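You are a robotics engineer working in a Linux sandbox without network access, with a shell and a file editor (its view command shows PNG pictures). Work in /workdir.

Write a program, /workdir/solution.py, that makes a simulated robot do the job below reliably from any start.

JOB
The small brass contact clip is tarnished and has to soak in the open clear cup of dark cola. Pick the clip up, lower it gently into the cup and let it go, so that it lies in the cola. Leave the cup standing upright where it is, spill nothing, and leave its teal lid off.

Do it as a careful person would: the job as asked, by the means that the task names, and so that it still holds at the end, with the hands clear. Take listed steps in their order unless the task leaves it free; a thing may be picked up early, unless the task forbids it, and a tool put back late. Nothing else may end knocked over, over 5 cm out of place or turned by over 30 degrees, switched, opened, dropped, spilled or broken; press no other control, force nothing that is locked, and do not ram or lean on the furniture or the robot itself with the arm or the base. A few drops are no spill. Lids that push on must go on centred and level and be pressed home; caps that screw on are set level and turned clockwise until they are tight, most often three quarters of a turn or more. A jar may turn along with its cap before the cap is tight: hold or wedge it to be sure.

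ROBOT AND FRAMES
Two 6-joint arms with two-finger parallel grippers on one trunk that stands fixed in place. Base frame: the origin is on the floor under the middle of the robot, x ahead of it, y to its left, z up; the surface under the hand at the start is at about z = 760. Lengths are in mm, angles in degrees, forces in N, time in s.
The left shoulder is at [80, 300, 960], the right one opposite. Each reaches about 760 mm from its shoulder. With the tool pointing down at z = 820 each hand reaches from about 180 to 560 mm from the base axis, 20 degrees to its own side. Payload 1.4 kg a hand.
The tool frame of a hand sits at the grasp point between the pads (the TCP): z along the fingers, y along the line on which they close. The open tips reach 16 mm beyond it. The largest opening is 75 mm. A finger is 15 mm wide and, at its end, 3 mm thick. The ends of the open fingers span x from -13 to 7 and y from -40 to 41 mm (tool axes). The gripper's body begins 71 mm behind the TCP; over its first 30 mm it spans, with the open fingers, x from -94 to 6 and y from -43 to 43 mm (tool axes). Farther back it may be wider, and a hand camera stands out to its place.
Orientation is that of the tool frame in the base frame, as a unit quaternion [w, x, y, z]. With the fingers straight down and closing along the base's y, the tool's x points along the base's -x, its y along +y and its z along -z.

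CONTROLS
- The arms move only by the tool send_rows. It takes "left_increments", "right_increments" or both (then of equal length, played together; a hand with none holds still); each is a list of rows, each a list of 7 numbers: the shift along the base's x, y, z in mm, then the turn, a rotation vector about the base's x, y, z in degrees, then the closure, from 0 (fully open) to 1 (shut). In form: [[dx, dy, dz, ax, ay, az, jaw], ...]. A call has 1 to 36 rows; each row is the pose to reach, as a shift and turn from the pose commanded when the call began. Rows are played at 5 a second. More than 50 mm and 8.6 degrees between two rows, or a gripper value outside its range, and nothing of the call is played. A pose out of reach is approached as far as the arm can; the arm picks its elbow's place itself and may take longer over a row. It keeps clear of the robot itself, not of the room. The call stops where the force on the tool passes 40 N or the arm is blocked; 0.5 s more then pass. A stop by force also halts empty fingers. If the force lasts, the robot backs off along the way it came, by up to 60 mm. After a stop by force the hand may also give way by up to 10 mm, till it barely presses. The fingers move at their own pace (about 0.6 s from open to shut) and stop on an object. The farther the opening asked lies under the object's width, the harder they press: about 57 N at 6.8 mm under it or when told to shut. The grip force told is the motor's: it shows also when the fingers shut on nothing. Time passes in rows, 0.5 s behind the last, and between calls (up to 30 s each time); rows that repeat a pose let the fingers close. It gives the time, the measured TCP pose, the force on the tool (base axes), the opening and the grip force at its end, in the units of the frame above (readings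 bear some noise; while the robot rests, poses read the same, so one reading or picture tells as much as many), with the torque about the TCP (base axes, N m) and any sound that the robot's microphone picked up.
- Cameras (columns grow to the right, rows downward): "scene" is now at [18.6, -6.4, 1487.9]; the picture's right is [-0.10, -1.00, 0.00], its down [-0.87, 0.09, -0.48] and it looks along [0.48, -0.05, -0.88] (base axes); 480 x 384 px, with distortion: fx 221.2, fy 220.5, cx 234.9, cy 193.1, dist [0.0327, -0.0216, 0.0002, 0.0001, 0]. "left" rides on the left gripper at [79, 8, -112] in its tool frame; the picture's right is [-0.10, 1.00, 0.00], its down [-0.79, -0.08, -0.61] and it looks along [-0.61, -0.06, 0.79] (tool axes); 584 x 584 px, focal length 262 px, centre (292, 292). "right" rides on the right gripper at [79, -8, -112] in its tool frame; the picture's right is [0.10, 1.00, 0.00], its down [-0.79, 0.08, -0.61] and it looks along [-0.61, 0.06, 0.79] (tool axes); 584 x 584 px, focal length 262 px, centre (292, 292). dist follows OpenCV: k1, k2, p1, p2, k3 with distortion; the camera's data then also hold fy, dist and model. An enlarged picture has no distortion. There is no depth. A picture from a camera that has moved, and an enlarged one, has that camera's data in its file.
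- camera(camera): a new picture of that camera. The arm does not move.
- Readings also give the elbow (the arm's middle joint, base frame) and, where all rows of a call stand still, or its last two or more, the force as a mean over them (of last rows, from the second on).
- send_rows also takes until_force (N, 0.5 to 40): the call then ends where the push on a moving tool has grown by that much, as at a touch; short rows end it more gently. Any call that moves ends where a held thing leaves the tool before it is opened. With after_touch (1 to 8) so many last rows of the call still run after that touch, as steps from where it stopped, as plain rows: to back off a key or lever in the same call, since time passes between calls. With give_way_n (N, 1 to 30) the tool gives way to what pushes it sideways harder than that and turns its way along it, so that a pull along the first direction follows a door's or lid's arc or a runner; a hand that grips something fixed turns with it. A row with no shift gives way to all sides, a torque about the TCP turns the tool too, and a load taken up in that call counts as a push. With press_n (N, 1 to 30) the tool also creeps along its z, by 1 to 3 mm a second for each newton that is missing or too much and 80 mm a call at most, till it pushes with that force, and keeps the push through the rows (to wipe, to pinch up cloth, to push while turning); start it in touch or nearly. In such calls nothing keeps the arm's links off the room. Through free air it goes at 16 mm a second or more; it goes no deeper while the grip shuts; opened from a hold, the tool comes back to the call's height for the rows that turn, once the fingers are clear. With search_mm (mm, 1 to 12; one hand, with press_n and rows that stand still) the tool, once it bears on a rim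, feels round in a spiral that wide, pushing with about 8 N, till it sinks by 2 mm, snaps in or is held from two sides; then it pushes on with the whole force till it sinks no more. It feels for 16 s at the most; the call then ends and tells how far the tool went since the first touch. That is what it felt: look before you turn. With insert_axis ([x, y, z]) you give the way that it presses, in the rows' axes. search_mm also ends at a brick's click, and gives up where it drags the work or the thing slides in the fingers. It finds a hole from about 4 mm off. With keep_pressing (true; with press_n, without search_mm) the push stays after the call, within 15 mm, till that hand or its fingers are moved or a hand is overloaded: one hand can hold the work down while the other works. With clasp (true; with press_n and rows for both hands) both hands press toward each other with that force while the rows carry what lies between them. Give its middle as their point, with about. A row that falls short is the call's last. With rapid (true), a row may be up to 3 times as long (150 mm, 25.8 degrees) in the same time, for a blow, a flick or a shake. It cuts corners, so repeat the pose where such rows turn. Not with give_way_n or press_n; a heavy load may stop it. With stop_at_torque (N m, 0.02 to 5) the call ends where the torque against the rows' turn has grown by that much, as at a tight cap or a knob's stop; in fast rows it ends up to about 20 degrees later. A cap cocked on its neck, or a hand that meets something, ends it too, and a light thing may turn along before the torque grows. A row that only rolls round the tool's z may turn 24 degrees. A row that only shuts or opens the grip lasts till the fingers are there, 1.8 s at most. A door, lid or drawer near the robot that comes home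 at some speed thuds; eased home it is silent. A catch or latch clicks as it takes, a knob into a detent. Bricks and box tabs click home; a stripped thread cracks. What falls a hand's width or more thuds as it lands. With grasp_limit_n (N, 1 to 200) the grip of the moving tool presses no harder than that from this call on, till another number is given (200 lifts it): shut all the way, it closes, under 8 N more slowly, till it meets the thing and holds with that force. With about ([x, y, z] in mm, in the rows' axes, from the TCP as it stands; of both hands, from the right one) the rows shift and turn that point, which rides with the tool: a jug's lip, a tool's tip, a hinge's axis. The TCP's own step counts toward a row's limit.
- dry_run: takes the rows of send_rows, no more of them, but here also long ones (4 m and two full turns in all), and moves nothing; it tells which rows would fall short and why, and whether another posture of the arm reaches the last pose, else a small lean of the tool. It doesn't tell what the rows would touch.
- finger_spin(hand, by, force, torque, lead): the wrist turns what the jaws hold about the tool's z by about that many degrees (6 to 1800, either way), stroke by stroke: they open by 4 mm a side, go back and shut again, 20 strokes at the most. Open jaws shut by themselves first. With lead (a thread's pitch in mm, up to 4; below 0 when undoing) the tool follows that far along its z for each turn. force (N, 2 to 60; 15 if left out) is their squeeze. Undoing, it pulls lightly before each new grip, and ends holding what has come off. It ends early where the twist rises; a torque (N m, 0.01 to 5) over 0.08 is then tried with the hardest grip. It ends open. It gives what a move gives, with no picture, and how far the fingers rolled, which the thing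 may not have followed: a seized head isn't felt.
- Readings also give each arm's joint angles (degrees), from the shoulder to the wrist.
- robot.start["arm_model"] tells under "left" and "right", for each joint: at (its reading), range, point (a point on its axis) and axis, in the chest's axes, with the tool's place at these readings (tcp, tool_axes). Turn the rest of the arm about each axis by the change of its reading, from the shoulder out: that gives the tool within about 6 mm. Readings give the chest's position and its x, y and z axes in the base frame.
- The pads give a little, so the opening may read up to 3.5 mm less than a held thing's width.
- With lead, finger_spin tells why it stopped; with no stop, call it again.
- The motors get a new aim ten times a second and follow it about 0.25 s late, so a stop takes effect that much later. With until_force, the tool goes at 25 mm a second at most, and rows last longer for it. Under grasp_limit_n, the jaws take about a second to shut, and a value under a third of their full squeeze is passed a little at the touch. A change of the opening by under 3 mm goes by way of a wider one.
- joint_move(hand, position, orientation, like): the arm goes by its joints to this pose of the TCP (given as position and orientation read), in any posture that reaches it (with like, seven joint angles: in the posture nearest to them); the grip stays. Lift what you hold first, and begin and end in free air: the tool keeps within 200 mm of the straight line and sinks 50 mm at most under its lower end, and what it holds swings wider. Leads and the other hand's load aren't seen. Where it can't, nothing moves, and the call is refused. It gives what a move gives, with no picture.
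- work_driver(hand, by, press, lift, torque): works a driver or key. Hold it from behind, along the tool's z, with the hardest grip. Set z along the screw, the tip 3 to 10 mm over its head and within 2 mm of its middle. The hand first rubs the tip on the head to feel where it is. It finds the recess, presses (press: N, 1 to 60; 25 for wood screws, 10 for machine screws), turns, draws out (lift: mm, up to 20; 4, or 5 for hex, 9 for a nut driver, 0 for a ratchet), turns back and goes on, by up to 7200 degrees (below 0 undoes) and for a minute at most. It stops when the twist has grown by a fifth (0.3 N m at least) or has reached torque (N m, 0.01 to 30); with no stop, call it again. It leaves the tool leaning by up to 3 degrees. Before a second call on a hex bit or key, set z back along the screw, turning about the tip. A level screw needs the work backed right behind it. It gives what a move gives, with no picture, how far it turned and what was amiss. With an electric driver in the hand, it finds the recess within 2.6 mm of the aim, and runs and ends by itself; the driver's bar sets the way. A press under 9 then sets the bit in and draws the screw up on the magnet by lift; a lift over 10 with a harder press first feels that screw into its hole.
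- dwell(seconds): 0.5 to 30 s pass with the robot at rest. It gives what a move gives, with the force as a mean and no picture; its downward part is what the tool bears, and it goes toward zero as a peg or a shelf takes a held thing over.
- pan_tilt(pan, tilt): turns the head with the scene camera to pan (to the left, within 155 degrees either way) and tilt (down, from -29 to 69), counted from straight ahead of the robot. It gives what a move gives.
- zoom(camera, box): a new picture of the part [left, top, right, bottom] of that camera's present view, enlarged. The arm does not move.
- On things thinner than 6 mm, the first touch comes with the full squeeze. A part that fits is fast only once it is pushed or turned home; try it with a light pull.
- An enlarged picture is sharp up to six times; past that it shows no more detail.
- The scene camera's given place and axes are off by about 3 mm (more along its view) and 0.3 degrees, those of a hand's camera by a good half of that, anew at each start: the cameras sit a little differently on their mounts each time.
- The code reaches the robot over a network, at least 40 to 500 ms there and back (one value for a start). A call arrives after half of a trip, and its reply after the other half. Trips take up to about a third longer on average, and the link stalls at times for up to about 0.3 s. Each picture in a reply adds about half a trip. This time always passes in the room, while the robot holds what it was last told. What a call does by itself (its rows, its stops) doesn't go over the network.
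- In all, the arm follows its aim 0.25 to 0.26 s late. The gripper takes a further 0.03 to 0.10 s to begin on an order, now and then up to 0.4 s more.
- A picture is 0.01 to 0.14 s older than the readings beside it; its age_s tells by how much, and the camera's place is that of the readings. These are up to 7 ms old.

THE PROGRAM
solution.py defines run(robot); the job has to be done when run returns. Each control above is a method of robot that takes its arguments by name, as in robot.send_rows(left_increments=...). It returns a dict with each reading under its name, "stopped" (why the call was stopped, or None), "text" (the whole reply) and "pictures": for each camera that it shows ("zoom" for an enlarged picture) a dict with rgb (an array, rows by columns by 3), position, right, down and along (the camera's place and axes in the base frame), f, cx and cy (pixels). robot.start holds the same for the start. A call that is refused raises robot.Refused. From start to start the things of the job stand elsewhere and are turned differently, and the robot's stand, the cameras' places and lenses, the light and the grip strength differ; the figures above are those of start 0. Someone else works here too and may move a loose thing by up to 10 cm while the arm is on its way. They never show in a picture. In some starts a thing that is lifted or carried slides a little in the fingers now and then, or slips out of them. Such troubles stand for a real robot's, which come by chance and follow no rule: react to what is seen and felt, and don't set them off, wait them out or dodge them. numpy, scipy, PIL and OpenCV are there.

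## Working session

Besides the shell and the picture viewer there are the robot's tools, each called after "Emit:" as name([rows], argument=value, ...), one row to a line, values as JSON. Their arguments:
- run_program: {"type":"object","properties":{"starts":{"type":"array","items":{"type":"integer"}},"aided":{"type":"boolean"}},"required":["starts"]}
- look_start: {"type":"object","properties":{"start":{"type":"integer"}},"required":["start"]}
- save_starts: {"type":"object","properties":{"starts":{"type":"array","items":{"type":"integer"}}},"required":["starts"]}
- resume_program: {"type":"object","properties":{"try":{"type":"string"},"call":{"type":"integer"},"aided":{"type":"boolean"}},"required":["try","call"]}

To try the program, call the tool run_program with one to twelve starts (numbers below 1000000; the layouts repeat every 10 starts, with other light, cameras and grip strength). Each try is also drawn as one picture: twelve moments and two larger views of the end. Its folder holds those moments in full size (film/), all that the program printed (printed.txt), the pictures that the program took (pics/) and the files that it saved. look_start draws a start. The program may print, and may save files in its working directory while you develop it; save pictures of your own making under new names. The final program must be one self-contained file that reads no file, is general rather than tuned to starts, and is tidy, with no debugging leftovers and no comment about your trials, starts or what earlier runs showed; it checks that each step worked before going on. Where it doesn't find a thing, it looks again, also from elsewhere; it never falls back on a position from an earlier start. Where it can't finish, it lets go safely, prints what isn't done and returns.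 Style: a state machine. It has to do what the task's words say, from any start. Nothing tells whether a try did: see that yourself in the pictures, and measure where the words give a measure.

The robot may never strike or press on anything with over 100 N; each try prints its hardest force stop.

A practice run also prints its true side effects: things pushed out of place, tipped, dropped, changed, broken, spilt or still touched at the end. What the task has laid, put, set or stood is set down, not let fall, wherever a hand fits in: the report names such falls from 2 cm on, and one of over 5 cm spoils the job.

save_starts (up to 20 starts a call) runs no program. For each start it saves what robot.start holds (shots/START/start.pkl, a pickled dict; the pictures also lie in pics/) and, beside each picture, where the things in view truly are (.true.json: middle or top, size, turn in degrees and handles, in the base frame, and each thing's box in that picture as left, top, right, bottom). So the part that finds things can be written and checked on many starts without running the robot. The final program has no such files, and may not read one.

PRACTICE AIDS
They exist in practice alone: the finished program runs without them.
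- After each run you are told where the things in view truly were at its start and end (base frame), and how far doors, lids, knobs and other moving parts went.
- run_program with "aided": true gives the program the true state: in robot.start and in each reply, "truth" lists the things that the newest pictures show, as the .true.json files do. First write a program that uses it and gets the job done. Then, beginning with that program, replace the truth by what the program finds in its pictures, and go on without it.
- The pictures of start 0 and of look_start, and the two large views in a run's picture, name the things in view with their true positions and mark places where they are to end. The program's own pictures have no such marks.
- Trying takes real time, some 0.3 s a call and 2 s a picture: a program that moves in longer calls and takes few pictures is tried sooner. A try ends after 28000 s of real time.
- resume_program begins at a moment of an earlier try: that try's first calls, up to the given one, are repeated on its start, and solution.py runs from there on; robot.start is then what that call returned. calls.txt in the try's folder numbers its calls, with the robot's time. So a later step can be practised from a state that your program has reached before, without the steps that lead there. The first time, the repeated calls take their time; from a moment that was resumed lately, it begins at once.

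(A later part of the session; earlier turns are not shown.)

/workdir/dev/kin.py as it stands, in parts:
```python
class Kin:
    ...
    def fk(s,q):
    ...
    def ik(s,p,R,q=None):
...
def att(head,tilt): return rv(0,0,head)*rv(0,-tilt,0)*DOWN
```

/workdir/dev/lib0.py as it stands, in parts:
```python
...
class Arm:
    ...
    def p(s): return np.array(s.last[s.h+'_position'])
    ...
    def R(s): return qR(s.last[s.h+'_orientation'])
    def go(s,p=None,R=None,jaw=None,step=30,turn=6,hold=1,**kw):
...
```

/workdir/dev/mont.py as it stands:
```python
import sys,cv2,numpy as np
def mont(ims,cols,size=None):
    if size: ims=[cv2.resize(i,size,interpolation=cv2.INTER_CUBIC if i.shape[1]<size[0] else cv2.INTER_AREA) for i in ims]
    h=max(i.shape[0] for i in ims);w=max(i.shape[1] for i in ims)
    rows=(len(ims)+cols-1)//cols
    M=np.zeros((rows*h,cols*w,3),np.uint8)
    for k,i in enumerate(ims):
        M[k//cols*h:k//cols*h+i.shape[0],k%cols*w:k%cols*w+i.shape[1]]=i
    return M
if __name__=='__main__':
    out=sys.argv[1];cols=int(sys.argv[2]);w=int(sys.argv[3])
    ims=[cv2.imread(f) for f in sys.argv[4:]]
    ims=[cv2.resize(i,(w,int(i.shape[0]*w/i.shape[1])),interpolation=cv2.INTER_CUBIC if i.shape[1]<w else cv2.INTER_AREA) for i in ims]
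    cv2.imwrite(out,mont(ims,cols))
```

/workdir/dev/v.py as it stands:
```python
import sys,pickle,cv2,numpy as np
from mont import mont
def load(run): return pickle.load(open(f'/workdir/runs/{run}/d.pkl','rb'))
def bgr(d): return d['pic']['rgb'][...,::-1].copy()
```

View /workdir/dev/m1.png

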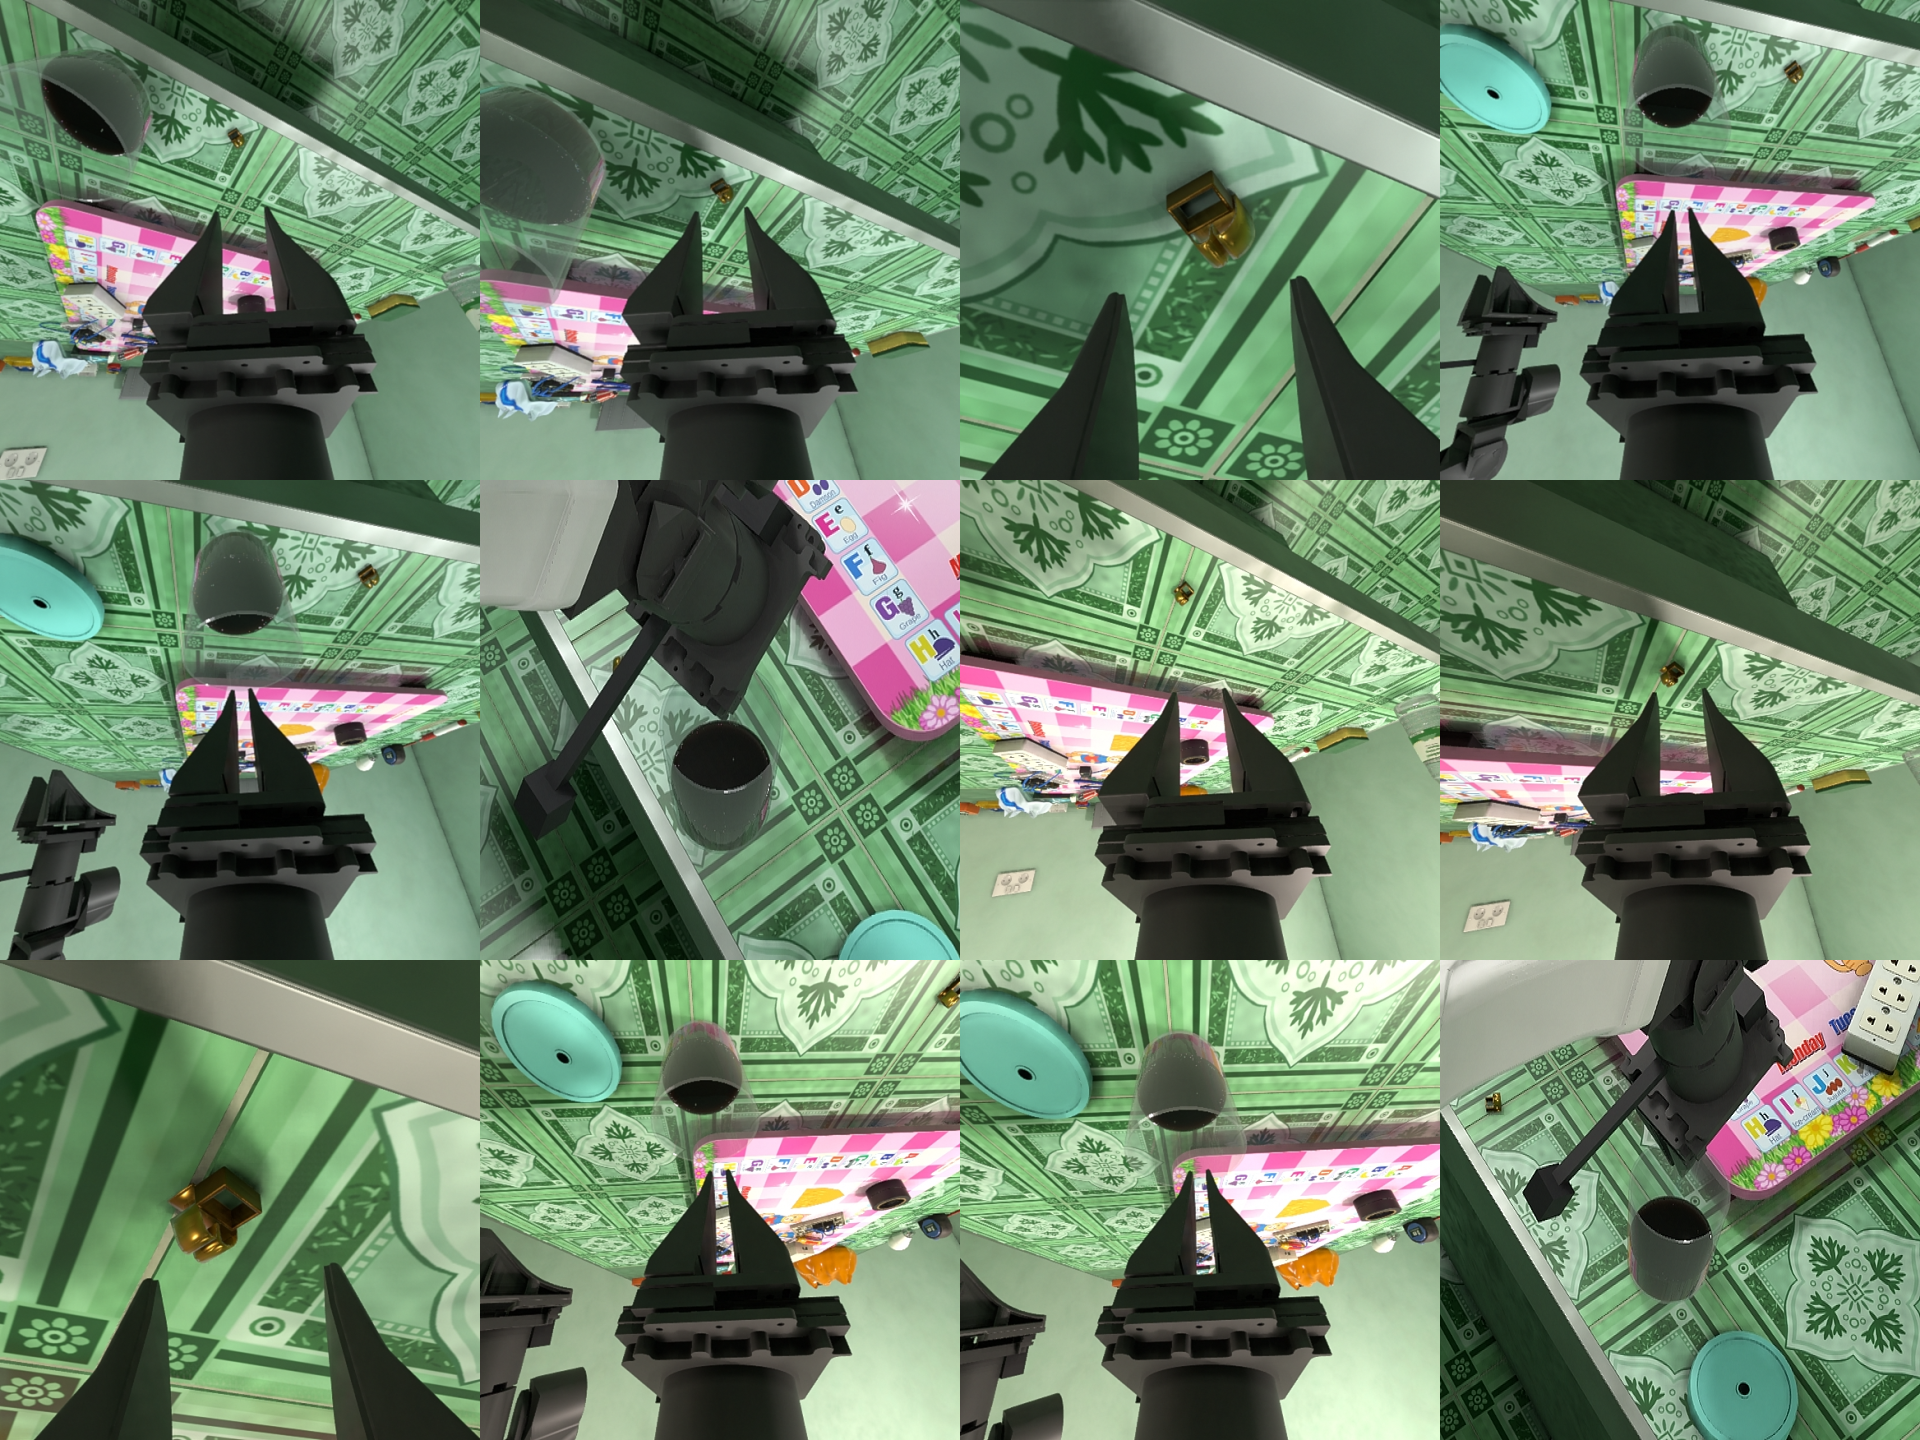

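```bash
cd /workdir; cat > dev/vis.py <<'E'
import math

import cv2
import numpy as np
from scipy.optimize import least_squares
from scipy.spatial.transform import Rotation

TABLE_Z = 760.0


def rot(vector):
    """Rotation matrix of a rotation vector in degrees."""
    return cv2.Rodrigues(np.radians(np.asarray(vector, float)))[0]


def rotvec(matrix):
    """Rotation vector, in degrees, of a rotation matrix."""
    return Rotation.from_matrix(matrix).as_rotvec(degrees=True)


class Pose:
    """A frame: the columns of R are its axes, p is its origin."""

    def __init__(self, p, R):
        self.p, self.R = np.array(p, float), np.array(R, float)

    def __mul__(self, other):
        return Pose(self.p + self.R @ other.p, self.R @ other.R)

    def inverse(self):
        return Pose(-self.R.T @ self.p, self.R.T)

    def outward(self, points):
        return np.asarray(points, float) @ self.R.T + self.p

    def inward(self, points):
        return (np.asarray(points, float) - self.p) @ self.R


class View:
    """A picture with its camera. Pixels are array indices (column, row)."""

    def __init__(self, picture):
        self.rgb = np.ascontiguousarray(picture["rgb"])
        axes = np.column_stack([picture[k] for k in ("right", "down", "along")])
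        self.pose = Pose(picture["position"], Rotation.from_matrix(axes).as_matrix())
        self.focal = np.array([picture["f"], picture.get("fy", picture["f"])], float)
        self.centre = np.array([picture["cx"], picture["cy"]], float) - 0.5
        self.radial = np.array(picture.get("dist", [0, 0])[:2], float)
        self.size = np.array(self.rgb.shape[1::-1])

    def _stretch(self, xy):
        r2 = np.minimum((xy * xy).sum(-1, keepdims=True), 2.0)
        return 1 + self.radial[0] * r2 + self.radial[1] * r2 * r2

    def project(self, points, pose=None):
        local = (pose or self.pose).inward(points)
        xy = local[..., :2] / np.maximum(local[..., 2:], 1e-3)
        return xy * self._stretch(xy) * self.focal + self.centre

    def rays(self, pixels):
        seen = (np.asarray(pixels, float) - self.centre) / self.focal
        xy = seen / self._stretch(seen / self._stretch(seen))
        return np.concatenate([xy, np.ones_like(xy[..., :1])], -1) @ self.pose.R.T

    def on_plane(self, pixels, z):
        rays = self.rays(pixels)
        return self.pose.p + rays * (z - self.pose.p[2]) / np.minimum(rays[..., 2:], -1e-3)

    def holds(self, pixels, margin=0):
        return ((pixels >= margin) & (pixels <= self.size - 1 - margin)).all(-1)

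    def sample(self, image, pixels):
        pixels = np.clip(pixels, -10, 1e4).astype(np.float32)
        return cv2.remap(image, pixels[..., 0], pixels[..., 1], cv2.INTER_LINEAR,
                         borderMode=cv2.BORDER_REPLICATE)


def table_grid(corner, shape, step):
    """Points of the table top; rows run along the base's x, columns along its y."""
    x, y = np.meshgrid(corner[0] + step * np.arange(shape[0]), corner[1] + step * np.arange(shape[1]),
                       indexing="ij")
    return np.dstack([x, y, np.full_like(x, TABLE_Z, float)])


def pattern(grey, step):
    """Local contrast of a top view, free of light and shade."""
    log = np.log(grey.astype(np.float32) + 12)
    return cv2.GaussianBlur(log, (0, 0), 0.8 / step) - cv2.GaussianBlur(log, (0, 0), 6 / step)


class TableMap:
    """The table top from above, at 1 mm a pixel, put together from enlarged scene pictures."""

    CORNER, SHAPE = np.array([100.0, -650.0]), (900, 1300)

    def __init__(self):
        self.grey = np.full(self.SHAPE, 128, np.uint8)
        self.detail = np.zeros(self.SHAPE, np.float32)
        self.pattern = np.zeros(self.SHAPE, np.float32)

    def add(self, view):
        pixels = view.project(table_grid(self.CORNER, self.SHAPE, 1.0))
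        better = view.holds(pixels, 2) & (self.detail <= view.focal[0])
        self.grey[better] = view.sample(view.rgb[..., 1], pixels)[better]
        self.detail[better] = view.focal[0]
        self.pattern = pattern(self.grey, 1.0)

    def _matches(self, view, pose, search):
        """Pairs of table points and pixels that show the same patch of the pattern."""
        half, reach = 13, 260
        origin = np.round(pose.p[:2] - reach - self.CORNER).astype(int)
        grid = table_grid(self.CORNER + origin, (2 * reach, 2 * reach), 1.0)
        pixels = view.project(grid, pose)
        top = pattern(view.sample(view.rgb[..., 1], pixels), 1.0)
        steep = (pose.p[2] - TABLE_Z) / np.linalg.norm(grid - pose.p, axis=-1) > 0.3
        usable = view.holds(pixels, 2) & steep
        usable = cv2.erode(usable.astype(np.uint8), np.ones((2 * half + 1,) * 2), borderValue=0)
        corners = cv2.goodFeaturesToTrack(top, 260, 0.02, 9, mask=usable, blockSize=11)
        points, seen = [], []
        for col, row in ([] if corners is None else corners.reshape(-1, 2).astype(int)):
            low = origin + (row, col) - half - search
            high = low + 2 * (half + search) + 1
            if (low < 0).any() or (high > self.SHAPE).any():
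                continue
            patch = top[row - half:row + half + 1, col - half:col + half + 1]
            score = cv2.matchTemplate(self.pattern[low[0]:high[0], low[1]:high[1]], patch, cv2.TM_CCOEFF_NORMED)
            i, j = np.unravel_index(score.argmax(), score.shape)
            if score[i, j] < 0.55 or min(i, j) == 0 or max(i, j) == 2 * search:
                continue
            shift = np.array([i + peak(score[i - 1:i + 2, j]), j + peak(score[i, j - 1:j + 2])]) - search
            points.append(grid[row, col] + [*shift, 0])
            seen.append(pixels[row, col])
        return np.array(points), np.array(seen)

    def locate(self, view, guess):
        """The pose at which a hand camera's picture agrees with the map, or None."""
        pose = guess
        matrix = np.array([[view.focal[0], 0, view.centre[0]], [0, view.focal[1], view.centre[1]], [0, 0, 1]])
        for search, tolerance, needed in ((40, 4.0, 8), (8, 2.0, 16), (3, 1.2, 20)):
            points, seen = self._matches(view, pose, search)
            if len(points) < needed:
                return None
            found, turn, shift, agree = cv2.solvePnPRansac(points, seen, matrix, None, iterationsCount=1500,
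                                                           reprojectionError=tolerance, confidence=0.9999,
                                                           flags=cv2.SOLVEPNP_AP3P)
            if not found or len(agree) < needed:
                return None
            points, seen = points[agree.ravel()], seen[agree.ravel()]

            def moved(x, start=pose):
                return Pose(start.p + x[:3], rot(x[3:]) @ start.R)

            fit = least_squares(lambda x: (view.project(points, moved(x)) - seen).ravel(), np.zeros(6),
                                loss="soft_l1", f_scale=0.5)
            pose = moved(fit.x)
            self.dbg=(len(agree),np.sqrt((fit.fun**2).mean()),np.sqrt(np.diag(np.linalg.inv(fit.jac.T@fit.jac)))*.4,points,seen)
        return pose


def peak(three):
    """Offset of the top of the parabola through three equally spaced values."""
    return 0.5 * (three[0] - three[2]) / min(three[0] - 2 * three[1] + three[2], -1e-6)
E
cat > dev/t.py <<'E'
from v import *
from vis import *
import time
np.set_printoptions(precision=1,suppress=True,linewidth=170)
for s in range(10):
    D=load(f'005_start{s}')
    M=TableMap()
    for d in D:
        if d['tag'] in('tile','t6','zcup','zclip'): M.add(View(d['pic']))
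    if s==4: cv2.imwrite('dev/m1.png',M.grey)
    for d in D:
        if d['tag'] in('hclip','hcup','start'):
            V=View(d['pic']);t=time.time()
            P=M.locate(V,V.pose)
            if P is None: print(s,d['tag'],None);continue
            T=Pose(d['p'],d['R']);T2=P*V.pose.inverse()*T
            d['cam']=(P.p,P.R)
            print(s,d['tag'],'tcp err',T2.p-T.p,'rot',rotvec(T2.R@T.R.T),M.dbg[0],'%.2f'%M.dbg[1],M.dbg[2][:3].max().round(2),M.dbg[2][3:].max().round(2),'%.1fs'%(time.time()-t))
    pickle.dump(D,open(f'dev/d{s}.pkl','wb'))
E
python3 dev/t.py
```

```text
0 start tcp err [-3.5  4.5  2.7] rot [ 0.3 -0.1  0.5] 55 0.24 0.83 0.13 0.3s
0 hclip tcp err [-3.1  7.3  1.6] rot [0.3 0.4 0.7] 69 0.13 0.42 0.12 0.2s
0 hclip tcp err [-3.6  7.7  1.3] rot [0.3 0.4 0.7] 77 0.17 0.2 0.08 0.2s
0 hclip tcp err [-4.   7.8  0.9] rot [0.2 0.4 0.7] 71 0.24 0.16 0.06 0.2s
0 hcup tcp err [-4.   6.1  1.1] rot [0.6 0.2 0.5] 116 0.18 0.28 0.07 0.2s
0 hcup tcp err [-4.7  5.5  1.1] rot [0.5 0.1 0.4] 119 0.17 0.21 0.06 0.2s
1 start tcp err [2.2 0.8 2.5] rot [-0.3  0.5  2.4] 79 0.15 0.64 0.11 0.3s
1 hclip tcp err [0.9 3.7 0.8] rot [-0.3  1.   2.3] 127 0.15 0.28 0.07 0.3s
1 hclip tcp err [1.3 4.2 1.4] rot [-0.4  1.   2.4] 118 0.15 0.17 0.05 0.2s
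1 hclip tcp err [1.1 4.1 1.8] rot [-0.3  1.   2.3] 102 0.17 0.13 0.05 0.2s
1 hcup tcp err [ 1.5  6.2 -2.5] rot [0.3 1.3 1.8] 62 0.13 0.39 0.09 0.2s
1 hcup tcp err [ 2.2  7.  -1.8] rot [0.1 1.2 1.8] 62 0.12 0.27 0.07 0.2s
2 start tcp err [-1.2 -4.8 -0.9] rot [ 1.3 -1.5  1.2] 50 0.31 0.66 0.12 0.3s
2 hclip tcp err [-2.5 -5.   0.8] rot [ 0.7 -1.5  1.7] 119 0.23 0.3 0.07 0.2s
2 hclip tcp err [-2.4 -4.5  0.9] rot [ 0.7 -1.6  1.7] 98 0.18 0.22 0.07 0.2s
2 hclip tcp err [-2.6 -5.3  1.1] rot [ 0.8 -1.6  1.6] 73 0.18 0.21 0.06 0.2s
2 hcup tcp err [-4.2 -5.7  1.9] rot [-0.  -1.5  1.8] 45 0.18 0.5 0.13 0.2s
2 hcup tcp err [-3.6 -5.3  2.3] rot [-0.1 -1.5  1.9] 43 0.16 0.34 0.1 0.1s
3 start tcp err [ 5.  -4.   0.4] rot [-0.5 -3.8 -1.4] 76 0.29 0.61 0.1 0.3s
3 hclip tcp err [ 2.7 -5.8  3. ] rot [-0.9 -3.7 -1.3] 108 0.25 0.3 0.07 0.2s
3 hclip tcp err [ 3.3 -5.8  3. ] rot [-0.9 -3.6 -1.3] 89 0.23 0.21 0.06 0.2s
3 hclip tcp err [ 3.3 -5.6  2.5] rot [-0.9 -3.7 -1.3] 75 0.22 0.18 0.06 0.2s
3 hcup tcp err [ -2.1 -12.4   6.6] rot [-1.4 -3.2 -1.5] 86 0.11 0.4 0.1 0.2s
3 hcup tcp err [ -1.3 -12.    6.7] rot [-1.4 -3.2 -1.5] 94 0.11 0.24 0.07 0.2s
4 start tcp err [ 1.5 -6.3 -2.4] rot [-0.6  1.1 -2.5] 40 0.19 0.78 0.13 0.3s
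4 hclip tcp err [-1.3 -1.6 -5.2] rot [ 1.   1.4 -2.2] 58 0.12 0.47 0.12 0.2s
4 hclip tcp err [-1.3 -1.4 -4.2] rot [ 1.   1.3 -2.3] 57 0.15 0.26 0.08 0.2s
4 hclip tcp err [-1.5 -2.1 -3.8] rot [ 1.1  1.4 -2.3] 55 0.15 0.21 0.07 0.2s
4 hcup tcp err [ 1.2 -1.8 -5.2] rot [ 1.1  0.9 -2.4] 104 0.15 0.3 0.07 0.2s
4 hcup tcp err [ 1.6 -0.9 -4.2] rot [ 1.2  0.8 -2.3] 96 0.14 0.24 0.06 0.2s
5 start tcp err [-2.6 -2.2 -2. ] rot [-0.1  0.7 -0.3] 55 0.17 0.86 0.14 0.3s
5 hclip tcp err [-7.6 -1.7 -1.8] rot [0.2 1.1 0.1] 68 0.20 0.43 0.13 0.2s
5 hclip tcp err [-8.  -1.4 -1.2] rot [0.1 1.1 0. ] 60 0.23 0.26 0.08 0.2s
5 hclip tcp err [-8.3 -1.3 -0.4] rot [0.1 1.  0. ] 58 0.25 0.25 0.08 0.2s
5 hcup tcp err [-5.1  1.5 -2.7] rot [ 0.7  0.8 -0. ] 136 0.16 0.24 0.06 0.2s
5 hcup tcp err [-6.1  0.7 -1.7] rot [ 0.6  0.7 -0.2] 121 0.15 0.19 0.06 0.2s
6 start None
6 hclip tcp err [ 6.1  6.8 -1.6] rot [ 2.6  1.2 -3.3] 129 0.14 0.21 0.06 0.2s
6 hclip tcp err [ 6.2  6.7 -1.7] rot [ 2.5  1.2 -3.3] 121 0.22 0.15 0.05 0.2s
6 hclip tcp err [ 6.1  7.2 -2.1] rot [ 2.4  1.2 -3.4] 103 0.16 0.14 0.05 0.2s
6 hcup tcp err [ 7.8  7.1 -3.1] rot [ 3.   0.2 -3.4] 68 0.18 0.33 0.08 0.2s
6 hcup tcp err [ 7.4  6.9 -3.2] rot [ 3.1  0.1 -3.4] 53 0.10 0.27 0.08 0.1s
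7 start tcp err [ 0.4 -6.5  0.5] rot [3.5 3.6 0.3] 52 0.21 0.77 0.14 0.3s
7 hclip None
7 hclip tcp err [-4.9 -0.3 -2.5] rot [4.5 3.  1. ] 94 0.16 0.2 0.06 0.2s
7 hclip tcp err [-3.9 -1.  -2.8] rot [4.4 3.  1.1] 94 0.18 0.17 0.06 0.2s
7 hcup tcp err [23.  -9.2 17.9] rot [ 2.1 -2.4  1.6] 81 0.15 0.35 0.08 0.2s
7 hcup tcp err [ 2.6  5.5 -8.5] rot [4.7 1.6 1.8] 74 0.17 0.21 0.06 0.2s
8 start None
8 hclip tcp err [-3.3 -0.6  1.4] rot [ 1.2 -1.3  0.8] 105 0.20 0.28 0.08 0.2s
8 hclip tcp err [-3.7 -0.1  1.5] rot [ 1.2 -1.4  0.8] 74 0.16 0.25 0.08 0.2s
8 hclip tcp err [-3.9 -0.2  1.7] rot [ 1.1 -1.4  0.8] 68 0.17 0.23 0.07 0.2s
8 hcup tcp err [-4.7 -1.2  0.7] rot [ 0.9 -1.6  0.8] 103 0.14 0.29 0.07 0.2s
8 hcup tcp err [-4.6 -1.2  1.1] rot [ 0.8 -1.5  0.8] 108 0.17 0.2 0.06 0.2s
9 start tcp err [7.2 2.9 3.3] rot [ 1.1 -0.7 -1. ] 67 0.24 0.69 0.12 0.3s
9 hclip tcp err [7.8 4.2 3.1] rot [ 1.4 -0.8 -0.6] 122 0.19 0.28 0.07 0.2s
9 hclip tcp err [7.6 4.5 3. ] rot [ 1.3 -0.8 -0.5] 104 0.23 0.18 0.06 0.2s
9 hclip tcp err [7.9 4.7 3.3] rot [ 1.2 -0.8 -0.5] 93 0.23 0.14 0.05 0.2s
9 hcup tcp err [8.2 3.9 2. ] rot [ 1.4 -1.4 -0.3] 96 0.19 0.37 0.09 0.2s
9 hcup tcp err [7.9 3.9 3. ] rot [ 1.3 -1.5 -0.4] 104 0.13 0.22 0.06 0.2s
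```

```bash
cd /workdir; cat dev/lib0.py dev/kin.py - > solution.py <<'E'
def run(robot):
    f=open('log.txt','w')
    A=Arm(robot,'left')
    R=att(-15,25);X=np.array([520,200,880.])
    C=A.p.copy()
    def rows(rs,tag,**kw):
        nonlocal C
        A.last=robot.send_rows(left_increments=[[*map(float,r),0,0,0,.6] for r in rs],**kw)
        C=C+rs[-1]
        print(tag,'t',A.last['time'],'moved',A.p-P0,'off',A.p-C,'rot',(A.R*R.inv()).as_rotvec(degrees=True),'F',A.last['left_wrist_force'],A.last['stopped'],file=f)
    A.go(X,R,jaw=.6,hold=0);C=X.copy();P0=A.p
    print(A.p-C,file=f)
    for k in range(3): rows([[0,0,0]],'hold')
    for d in ([0,0,-20],[0,0,-20],[0,0,-2],[0,0,-2],[0,0,2],[0,0,2],[0,0,2],[0,0,2],[2,0,0],[2,0,0],[2,0,0],[-2,0,0],[-2,0,0],[-2,0,0],[-2,0,0],[0,2,0],[0,2,0],[0,2,0],[0,-2,0],[0,-2,0],[0,-2,0],[0,0,0]):
        P0=A.p;n=4 if abs(d[2])>5 else 1
        rows([np.array(d)*(k+1)/n for k in range(n)],str(d))
    P0=A.p
    rows([np.array([0,0,-1.5])*(k+1) for k in range(10)],'slow')
    P0=A.p
    rows([np.array([0,0,-1.5])*(k+1) for k in range(10)],'slow uf',until_force=10)
    P0=A.p
    rows([[0,0,0]],'hold')
    r=robot.camera(camera='left');print(r.keys(),file=f)
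    r=robot.dry_run(left_increments=[[300,0,0,0,0,0,.6]]);print(r,file=f)
    f.close()
E
```

```text
(no output)
```

Emit:
run_program(starts=[7,0])

```text
start 7: the program ran to its end; ended at 32 s after 31 calls; force stops 0; side effects: none; picture: runs/006_start7/film.png
truly, at the start (base frame, mm): drinking cup middle [359.0, 62.0, 804.0], turned 24.0 degrees; triple socket middle [595.0, -177.0, 808.0], turned -17.0 degrees; cup lid middle [262.0, -78.0, 767.0], turned -45.0 degrees; socket lead middle [672.0, -286.0, 811.0]; socket lead middle [689.0, -255.0, 814.0]; switch module middle [705.0, -336.0, 811.0], turned -14.0 degrees; switch plate middle [730.0, -343.0, 803.0], turned -14.0 degrees; socket module middle [728.0, -198.0, 805.0], turned -40.0 degrees; twin socket module middle [743.0, -346.0, 812.0], turned -14.0 degrees; wire offcut middle [782.0, -250.0, 798.0]; insulating tape roll middle [722.0, 77.0, 821.0], turned -5.0 degrees; insulating tape roll middle [722.0, 77.0, 804.0], turned -45.0 degrees; lap table middle [778.0, -141.0, 778.0], turned -45.0 degrees; nipper pliers middle [828.0, -249.0, 809.0], turned -33.0 degrees; silver-side wire tail middle [769.0, -70.0, 823.0]
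truly, at the end (base frame, mm): brass contact clip middle [544.0, 154.0, 765.0], turned 112.0 degrees; drinking cup middle [359.0, 62.0, 804.0], turned 24.0 degrees; insulating tape roll middle [722.0, 77.0, 804.0], turned -45.0 degrees; insulating tape roll middle [722.0, 77.0, 821.0], turned -5.0 degrees; triple socket middle [595.0, -177.0, 808.0], turned -17.0 degrees; cup lid middle [262.0, -78.0, 767.0], turned -45.0 degrees; socket lead middle [672.0, -286.0, 811.0]; socket lead middle [689.0, -255.0, 814.0]; switch module middle [705.0, -336.0, 811.0], turned -14.0 degrees; long screw middle [712.0, -221.0, 798.0], turned -51.0 degrees; jumper wire middle [729.0, -350.0, 825.0]; switch plate middle [730.0, -343.0, 803.0], turned -14.0 degrees; socket module middle [728.0, -198.0, 805.0], turned -40.0 degrees; twin socket module middle [743.0, -346.0, 812.0], turned -14.0 degrees; silver-side wire tail middle [769.0, -70.0, 823.0]; link wire middle [787.0, -52.0, 820.0]

start 0: the program ran to its end; ended at 33 s after 31 calls; force stops 0; side effects: none; picture: runs/006_start0/film.png
truly, at the start (base frame, mm): brass contact clip middle [599.0, 216.0, 765.0], turned 88.0 degrees; drinking cup middle [398.0, 121.0, 804.0], turned -64.0 degrees; triple socket middle [595.0, -177.0, 808.0], turned -17.0 degrees; socket lead middle [672.0, -286.0, 811.0]; cup lid middle [262.0, -78.0, 767.0], turned -45.0 degrees; socket lead middle [689.0, -255.0, 814.0]; switch module middle [705.0, -336.0, 811.0], turned -14.0 degrees; switch plate middle [730.0, -343.0, 803.0], turned -14.0 degrees; socket module middle [728.0, -198.0, 805.0], turned -40.0 degrees; twin socket module middle [743.0, -346.0, 812.0], turned -14.0 degrees; insulating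 tape roll middle [722.0, 77.0, 821.0], turned -5.0 degrees; wire offcut middle [782.0, -250.0, 798.0]; insulating tape roll middle [722.0, 77.0, 804.0], turned -45.0 degrees; lap table middle [778.0, -141.0, 778.0], turned -45.0 degrees; nipper pliers middle [828.0, -249.0, 809.0], turned -33.0 degrees; silver-side wire tail middle [769.0, -70.0, 823.0]
truly, at the end (base frame, mm): brass contact clip middle [599.0, 216.0, 765.0], turned 88.0 degrees; drinking cup middle [398.0, 121.0, 804.0], turned -64.0 degrees; insulating tape roll middle [722.0, 77.0, 804.0], turned -45.0 degrees; insulating tape roll middle [722.0, 77.0, 821.0], turned -5.0 degrees; triple socket middle [595.0, -177.0, 808.0], turned -17.0 degrees; socket lead middle [672.0, -286.0, 811.0]; cup lid middle [262.0, -78.0, 767.0], turned -45.0 degrees; socket lead middle [689.0, -255.0, 814.0]; switch module middle [705.0, -336.0, 811.0], turned -14.0 degrees; jumper wire middle [717.0, -366.0, 824.0]; long screw middle [712.0, -221.0, 798.0], turned -51.0 degrees; jumper wire middle [729.0, -350.0, 825.0]; switch plate middle [730.0, -343.0, 803.0], turned -14.0 degrees; socket module middle [728.0, -198.0, 805.0], turned -40.0 degrees; twin socket module middle [743.0, -346.0, 812.0], turned -14.0 degrees; wired module middle [805.0, -50.0, 808.0], turned -12.0 degrees
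```

```bash
cd /workdir; cat runs/006_start7/log.txt; cut -c1-130 runs/006_start0/log.txt | head -29
```

```text
[-0.4  0.9  2.5]
hold t 2.8 moved [0.  0.  0.2] off [-0.4  0.9  2.7] rot [0.29 0.28 0.58] F [-5.1, 1.2, -0.1] None
hold t 3.6 moved [ 0.1 -0.1  0.2] off [-0.3  0.8  2.7] rot [0.29 0.28 0.58] F [-4.4, 1.2, -0.5] None
hold t 4.5 moved [ 0.1 -0.1  0.2] off [-0.3  0.8  2.7] rot [0.29 0.28 0.58] F [-4.1, 1.9, -0.5] None
[0, 0, -20] t 6.0 moved [  2.8  -0.4 -14.6] off [2.5 0.4 8.1] rot [ 0.12 -0.4   0.45] F [0.7, -0.3, 2.4] None
[0, 0, -20] t 7.5 moved [  0.9   0.7 -20.6] off [3.4 1.1 7.5] rot [ 0.23 -0.41  0.47] F [0.4, 0.2, 2.6] None
[0, 0, -2] t 8.4 moved [-0.3 -0.1 -2.2] off [3.1 1.  7.3] rot [ 0.23 -0.41  0.47] F [-0.3, -0.1, 1.5] None
[0, 0, -2] t 9.2 moved [-0.6 -0.2 -2. ] off [2.5 0.8 7.3] rot [ 0.23 -0.41  0.47] F [-0.2, 0.2, 2.7] None
[0, 0, 2] t 10.1 moved [-0.1  0.   0.1] off [2.4 0.8 5.4] rot [ 0.23 -0.41  0.47] F [1.1, -0.1, 1.4] None
[0, 0, 2] t 11.1 moved [-0.7  0.  -0.1] off [1.7 0.8 3.3] rot [ 0.24 -0.3   0.47] F [2.9, -1.0, 0.9] None
[0, 0, 2] t 12.0 moved [-0.3  0.4 -0.1] off [1.4 1.2 1.2] rot [ 0.37 -0.21  0.49] F [-0.3, 0.1, -0.2] None
[0, 0, 2] t 12.8 moved [-1.7  0.4 -0.2] off [-0.3  1.6 -1. ] rot [0.32 0.28 0.47] F [-3.1, 1.3, -0.6] None
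[2, 0, 0] t 13.7 moved [0.7 0.4 1.3] off [-1.6  2.   0.3] rot [0.32 0.28 0.47] F [-3.7, -0.3, 0.0] None
[2, 0, 0] t 14.6 moved [ 3.7 -1.1  2.6] off [0.1 0.9 2.9] rot [ 0.35 -0.32  0.49] F [-6.0, 0.9, -0.2] None
[2, 0, 0] t 15.5 moved [ 1.7 -0.1 -1.2] off [-0.2  0.8  1.7] rot [ 0.37 -0.21  0.49] F [-4.7, 1.6, -0.3] None
[-2, 0, 0] t 16.4 moved [ 0.  -0.5  0.3] off [1.8 0.3 2. ] rot [ 0.37 -0.21  0.49] F [-1.0, 0.0, -0.1] None
[-2, 0, 0] t 17.3 moved [-2.2  0.4 -2.2] off [ 1.6  0.7 -0.2] rot [0.32 0.28 0.47] F [3.6, -0.7, 0.8] None
[-2, 0, 0] t 18.2 moved [-3.   0.5 -3.1] off [ 0.6  1.2 -3.3] rot [0.51 0.73 0.38] F [6.9, -0.7, 1.0] None
[-2, 0, 0] t 19.1 moved [-3.5  0.6 -2.3] off [-0.9  1.8 -5.6] rot [0.56 1.08 0.39] F [6.0, -1.3, -1.0] None
[0, 2, 0] t 20.0 moved [0.1 0.9 0.2] off [-0.8  0.7 -5.4] rot [0.46 0.96 0.24] F [6.6, -2.0, -1.1] None
[0, 2, 0] t 20.9 moved [-0.5  1.5 -0.5] off [-1.3  0.2 -5.9] rot [0.46 0.96 0.24] F [5.7, -2.5, -0.4] None
[0, 2, 0] t 21.8 moved [-0.3  1.7  0.3] off [-1.6 -0.1 -5.6] rot [0.47 1.07 0.24] F [5.6, -1.8, -0.8] None
[0, -2, 0] t 22.6 moved [-0.2 -0.6 -0.1] off [-1.8  1.3 -5.7] rot [0.47 1.07 0.24] F [3.2, -0.7, -1.6] None
[0, -2, 0] t 23.5 moved [-0.1 -1.2  0.2] off [-1.9  2.1 -5.5] rot [0.5  1.07 0.13] F [3.2, 0.1, -0.7] None
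[0, -2, 0] t 24.4 moved [-0.3 -1.   0. ] off [-2.2  3.1 -5.5] rot [0.36 0.86 0.11] F [1.8, 0.4, -0.5] None
[0, 0, 0] t 25.3 moved [0.  0.  0.1] off [-2.2  3.1 -5.4] rot [0.36 0.86 0.11] F [2.7, -0.4, -0.8] None
slow t 28.0 moved [ 3.7 -1.9 -3.7] off [1.5 1.2 5.9] rot [ 0.11 -0.31 -0.04] F [0.3, -0.1, 1.1] None
slow uf t 30.7 moved [  1.5  -0.3 -13.5] off [3.  0.9 7.4] rot [ 0.07 -0.64 -0.03] F [0.7, -0.5, 3.2] None
hold t 31.5 moved [-0.1  0.  -0.1] off [2.9 0.9 7.3] rot [ 0.07 -0.64 -0.03] F [0.2, 0.5, 2.0] None
dict_keys(['stopped', 'text', 'taken', 'pictures'])
{'stopped': None, 'text': "left hand would fall short: row 1 (row 1: the arm can't take that pose from this posture; short by 181.0 mm and 0.0 degrees; no clear posture reaches the last pose from here)", 'left hand would fall short': "row 1 (row 1: the arm can't take that pose from this posture; short by 181.0 mm and 0.0 degrees; no clear posture reaches the last pose from here)", 'pictures': {}}
[-2.8  1.8  2.1]
hold t 2.8 moved [ 0.2 -0.3 -0.1] off [-2.6  1.5  2. ] rot [0.13 0.41 0.3 ] F [-4.2, 0.7, 0.2] None
hold t 3.7 moved [ 0.2 -0.4 -0.1] off [-2.6  1.4  2. ] rot [0.13 0.41 0.3 ] F [-3.1, 0.0, 0.0] None
hold t 4.6 moved [ 0.2 -0.4 -0.1] off [-2.6  1.4  2. ] rot [0.13 0.41 0.3 ] F [-3.0, 0.4, 0.1] None
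[0, 0, -20] t 6.1 moved [  4.1  -0.2 -16. ] off [1.5 1.2 6. ] rot [ 0.03 -0.41  0.3 ] F [-4.0, 0.9, 2.2] None
[0, 0, -20] t 7.6 moved [  0.1  -0.2 -19.4] off [1.6 1.  6.6] rot [-0.06 -0.4   0.16] F [0.0, -0.2, 2.2] None
[0, 0, -2] t 8.5 moved [-0.2 -0.8 -2.7] off [1.4 0.2 5.9] rot [-0.06 -0.4   0.16] F [0.6, -0.6, 1.5] None
[0, 0, -2] t 9.4 moved [ 0.1  0.4 -1.8] off [1.5 0.6 6.1] rot [ 0.07 -0.28  0.2 ] F [1.3, 0.1, 1.6] None
[0, 0, 2] t 10.3 moved [0.1 0.4 0. ] off [1.6 1.  4.1] rot [ 0.07 -0.28  0.2 ] F [1.2, -0.3, 1.4] None
[0, 0, 2] t 11.2 moved [0.  0.6 0.1] off [1.6 1.6 2.2] rot [ 0.07 -0.28  0.2 ] F [-1.3, -0.7, -0.5] None
[0, 0, 2] t 12.1 moved [-0.5 -0.1 -0.1] off [1.1 1.5 0.1] rot [-0.03 -0.15  0.17] F [-0.8, 0.7, 0.3] None
[0, 0, 2] t 13.1 moved [-1.8  0.  -0.1] off [-0.7  1.5 -2. ] rot [0.15 0.16 0.07] F [-0.2, -0.6, -2.3] None
[2, 0, 0] t 14.2 moved [ 1.1 -0.2  1.2] off [-1.6  1.3 -0.8] rot [0.14 0.05 0.08] F [-3.5, 0.3, -0.5] None
[2, 0, 0] t 15.2 moved [ 3.9 -0.5  4. ] off [0.3 0.8 3.2] rot [-0.04 -0.4   0.05] F [-4.7, 1.6, 0.7] None
[2, 0, 0] t 16.2 moved [ 1.3  0.2 -0.2] off [-0.4  1.   3. ] rot [ 0.05 -0.42  0.19] F [-4.6, 1.2, -1.2] None
[-2, 0, 0] t 17.1 moved [0.  0.  0.1] off [1.6 1.  3.1] rot [ 0.05 -0.42  0.19] F [0.2, 0.0, 0.4] None
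[-2, 0, 0] t 18.0 moved [-2.   0.2 -1.8] off [1.6 1.2 1.3] rot [ 0.1  -0.06  0.19] F [2.3, -0.2, 1.0] None
[-2, 0, 0] t 18.9 moved [-2.6 -0.5 -2. ] off [ 1.   0.7 -0.7] rot [0.17 0.27 0.07] F [5.9, -0.7, 0.5] None
[-2, 0, 0] t 19.9 moved [-4.2  0.8 -4. ] off [-1.2  1.5 -4.7] rot [ 0.4   0.97 -0.01] F [6.2, -1.5, -1.2] None
[0, 2, 0] t 20.8 moved [-0.5  0.6  0.3] off [-1.7  0.1 -4.4] rot [ 0.4   0.97 -0.01] F [5.3, -1.2, -0.8] None
[0, 2, 0] t 21.7 moved [0.3 1.3 0. ] off [-1.4 -0.6 -4.4] rot [ 0.4   0.97 -0.01] F [3.6, -0.2, -1.4] None
[0, 2, 0] t 22.6 moved [0.6 1.5 0. ] off [-0.8 -1.1 -4.4] rot [0.51 0.95 0.02] F [3.7, -1.1, -1.1] None
[0, -2, 0] t 23.5 moved [-0.1 -1.2  0.1] off [-0.9 -0.3 -4.3] rot [ 0.25  0.74 -0.04] F [5.1, -1.8, -0.4] None
[0, -2, 0] t 24.4 moved [-0.3 -0.4 -0.3] off [-1.2  1.3 -4.6] rot [ 0.28  0.73 -0.15] F [4.5, -1.4, -1.7] None
[0, -2, 0] t 25.3 moved [-0.1 -1.1 -0.1] off [-1.3  2.2 -4.7] rot [ 0.28  0.73 -0.15] F [4.6, -1.0, -0.4] None
[0, 0, 0] t 26.3 moved [0. 0. 0.] off [-1.3  2.2 -4.7] rot [ 0.28  0.73 -0.15] F [3.3, -0.9, 0.4] None
slow t 29.0 moved [ 2.8 -0.7 -5.7] off [1.5 1.5 4.6] rot [ 0.12 -0.43 -0.15] F [-3.5, 1.4, 1.9] None
slow uf t 31.8 moved [  1.4  -0.2 -13.2] off [2.9 1.3 6.4] rot [-0.06 -0.76 -0.06] F [0.7, -1.2, 2.2] None
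hold t 32.6 moved [-0.4  0.2 -0.7] off [2.5 1.5 5.7] rot [ 0.07 -0.64 -0.03] F [1.1, 0.8, 1.8] None
```

```bash
cd /workdir; cat dev/lib0.py dev/kin.py - > solution.py <<'E'
def run(robot):
    f=open('log.txt','w')
    A=Arm(robot,'left');K=Kin(robot.start,'left')
    for X,R in (((420,260,900),att(-10,20)),((630,290,880),att(0,35))):
        A.go(X,R,jaw=.6,hold=3)
        def q(): return K.ik(A.p,A.R.as_matrix(),np.array(A.last['left_joint angles'])[K.use])[0]
        qc=q()
        for sgn,n in ((1,6),(-1,6),(1,6),(.3,2),(.1,1),(-1,3),(-.3,1),(-.1,1)):
            d=sgn*np.array([3,-3,-3,3,3,3.]);q0=q()
            x0,R0,_=K.fk(qc);rows=[]
            for k in range(n):
                x,Rk,_=K.fk(qc+d*(k+1)/n)
                rows.append([*map(float,x-x0),*map(float,Rot.from_matrix(Rk@R0.T).as_rotvec(degrees=True)),.6])
            A.last=robot.send_rows(left_increments=rows)
            qc=qc+d
            print(sgn,n,'lag',qc-q(),'moved',q()-q0,file=f)
        print(file=f)
    f.close()
E
```

```text
(no output)
```

Emit:
run_program(starts=[7,6,8])

```text
start 7: the program ran to its end; ended at 27 s after 18 calls; force stops 0; side effects: none; picture: runs/007_start7/film.png
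truly, at the start (base frame, mm): drinking cup middle [359.0, 62.0, 804.0], turned 24.0 degrees; triple socket middle [595.0, -177.0, 808.0], turned -17.0 degrees; cup lid middle [262.0, -78.0, 767.0], turned -45.0 degrees; socket lead middle [672.0, -286.0, 811.0]; socket lead middle [689.0, -255.0, 814.0]; switch module middle [705.0, -336.0, 811.0], turned -14.0 degrees; switch plate middle [730.0, -343.0, 803.0], turned -14.0 degrees; socket module middle [728.0, -198.0, 805.0], turned -40.0 degrees; twin socket module middle [743.0, -346.0, 812.0], turned -14.0 degrees; wire offcut middle [782.0, -250.0, 798.0]; insulating tape roll middle [722.0, 77.0, 821.0], turned -5.0 degrees; insulating tape roll middle [722.0, 77.0, 804.0], turned -45.0 degrees; lap table middle [778.0, -141.0, 778.0], turned -45.0 degrees; nipper pliers middle [828.0, -249.0, 809.0], turned -33.0 degrees; silver-side wire tail middle [769.0, -70.0, 823.0]
truly, at the end (base frame, mm): drinking cup middle [359.0, 62.0, 804.0], turned 24.0 degrees; insulating tape roll middle [722.0, 77.0, 821.0], turned -5.0 degrees; insulating tape roll middle [722.0, 77.0, 804.0], turned -45.0 degrees; triple socket middle [595.0, -177.0, 808.0], turned -17.0 degrees; cup lid middle [262.0, -78.0, 767.0], turned -45.0 degrees; socket lead middle [672.0, -286.0, 811.0]; water bottle middle [831.0, 491.0, 866.0], turned -45.0 degrees; socket lead middle [689.0, -255.0, 814.0]; lid middle [831.0, 491.0, 970.0], turned -45.0 degrees; switch module middle [705.0, -336.0, 811.0], turned -14.0 degrees; switch plate middle [730.0, -343.0, 803.0], turned -14.0 degrees; sponge middle [948.0, 382.0, 776.0]; socket module middle [728.0, -198.0, 805.0], turned -40.0 degrees; twin socket module middle [743.0, -346.0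, 812.0], turned -14.0 degrees; link wire middle [787.0, -52.0, 820.0]; silver-side wire tail middle [769.0, -70.0, 823.0]

start 6: the program ran to its end; ended at 29 s after 18 calls; force stops 0; side effects: none; picture: runs/007_start6/film.png
truly, at the start (base frame, mm): brass contact clip middle [601.0, 178.0, 765.0], turned 18.0 degrees; drinking cup middle [495.0, -4.0, 804.0], turned -64.0 degrees; cup lid middle [403.0, -78.0, 767.0], turned -45.0 degrees; triple socket middle [736.0, -177.0, 808.0], turned -17.0 degrees; socket lead middle [813.0, -286.0, 811.0]; socket lead middle [831.0, -255.0, 814.0]
truly, at the end (base frame, mm): brass contact clip middle [601.0, 178.0, 765.0], turned 18.0 degrees; drinking cup middle [495.0, -4.0, 804.0], turned -64.0 degrees; cup lid middle [403.0, -78.0, 767.0], turned -45.0 degrees; insulating tape roll middle [863.0, 77.0, 821.0], turned -5.0 degrees; insulating tape roll middle [863.0, 77.0, 804.0], turned -45.0 degrees; triple socket middle [736.0, -177.0, 808.0], turned -17.0 degrees; water bottle middle [972.0, 491.0, 866.0], turned -45.0 degrees; lid middle [972.0, 491.0, 970.0], turned -45.0 degrees; socket lead middle [813.0, -286.0, 811.0]; socket lead middle [831.0, -255.0, 814.0]

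start 8: the program ran to its end; ended at 25 s after 18 calls; force stops 0; side effects: none; picture: runs/007_start8/film.png
truly, at the start (base frame, mm): drinking cup middle [542.0, 74.0, 804.0], turned 58.0 degrees; cup lid middle [403.0, -78.0, 767.0], turned -45.0 degrees; triple socket middle [736.0, -177.0, 808.0], turned -17.0 degrees; socket lead middle [813.0, -286.0, 811.0]; socket lead middle [831.0, -255.0, 814.0]
truly, at the end (base frame, mm): drinking cup middle [542.0, 74.0, 804.0], turned 58.0 degrees; cup lid middle [403.0, -78.0, 767.0], turned -45.0 degrees; insulating tape roll middle [863.0, 77.0, 821.0], turned -5.0 degrees; insulating tape roll middle [863.0, 77.0, 804.0], turned -45.0 degrees; triple socket middle [736.0, -177.0, 808.0], turned -17.0 degrees; water bottle middle [972.0, 491.0, 866.0], turned -45.0 degrees; lid middle [972.0, 491.0, 970.0], turned -45.0 degrees; socket lead middle [813.0, -286.0, 811.0]; socket lead middle [831.0, -255.0, 814.0]
```

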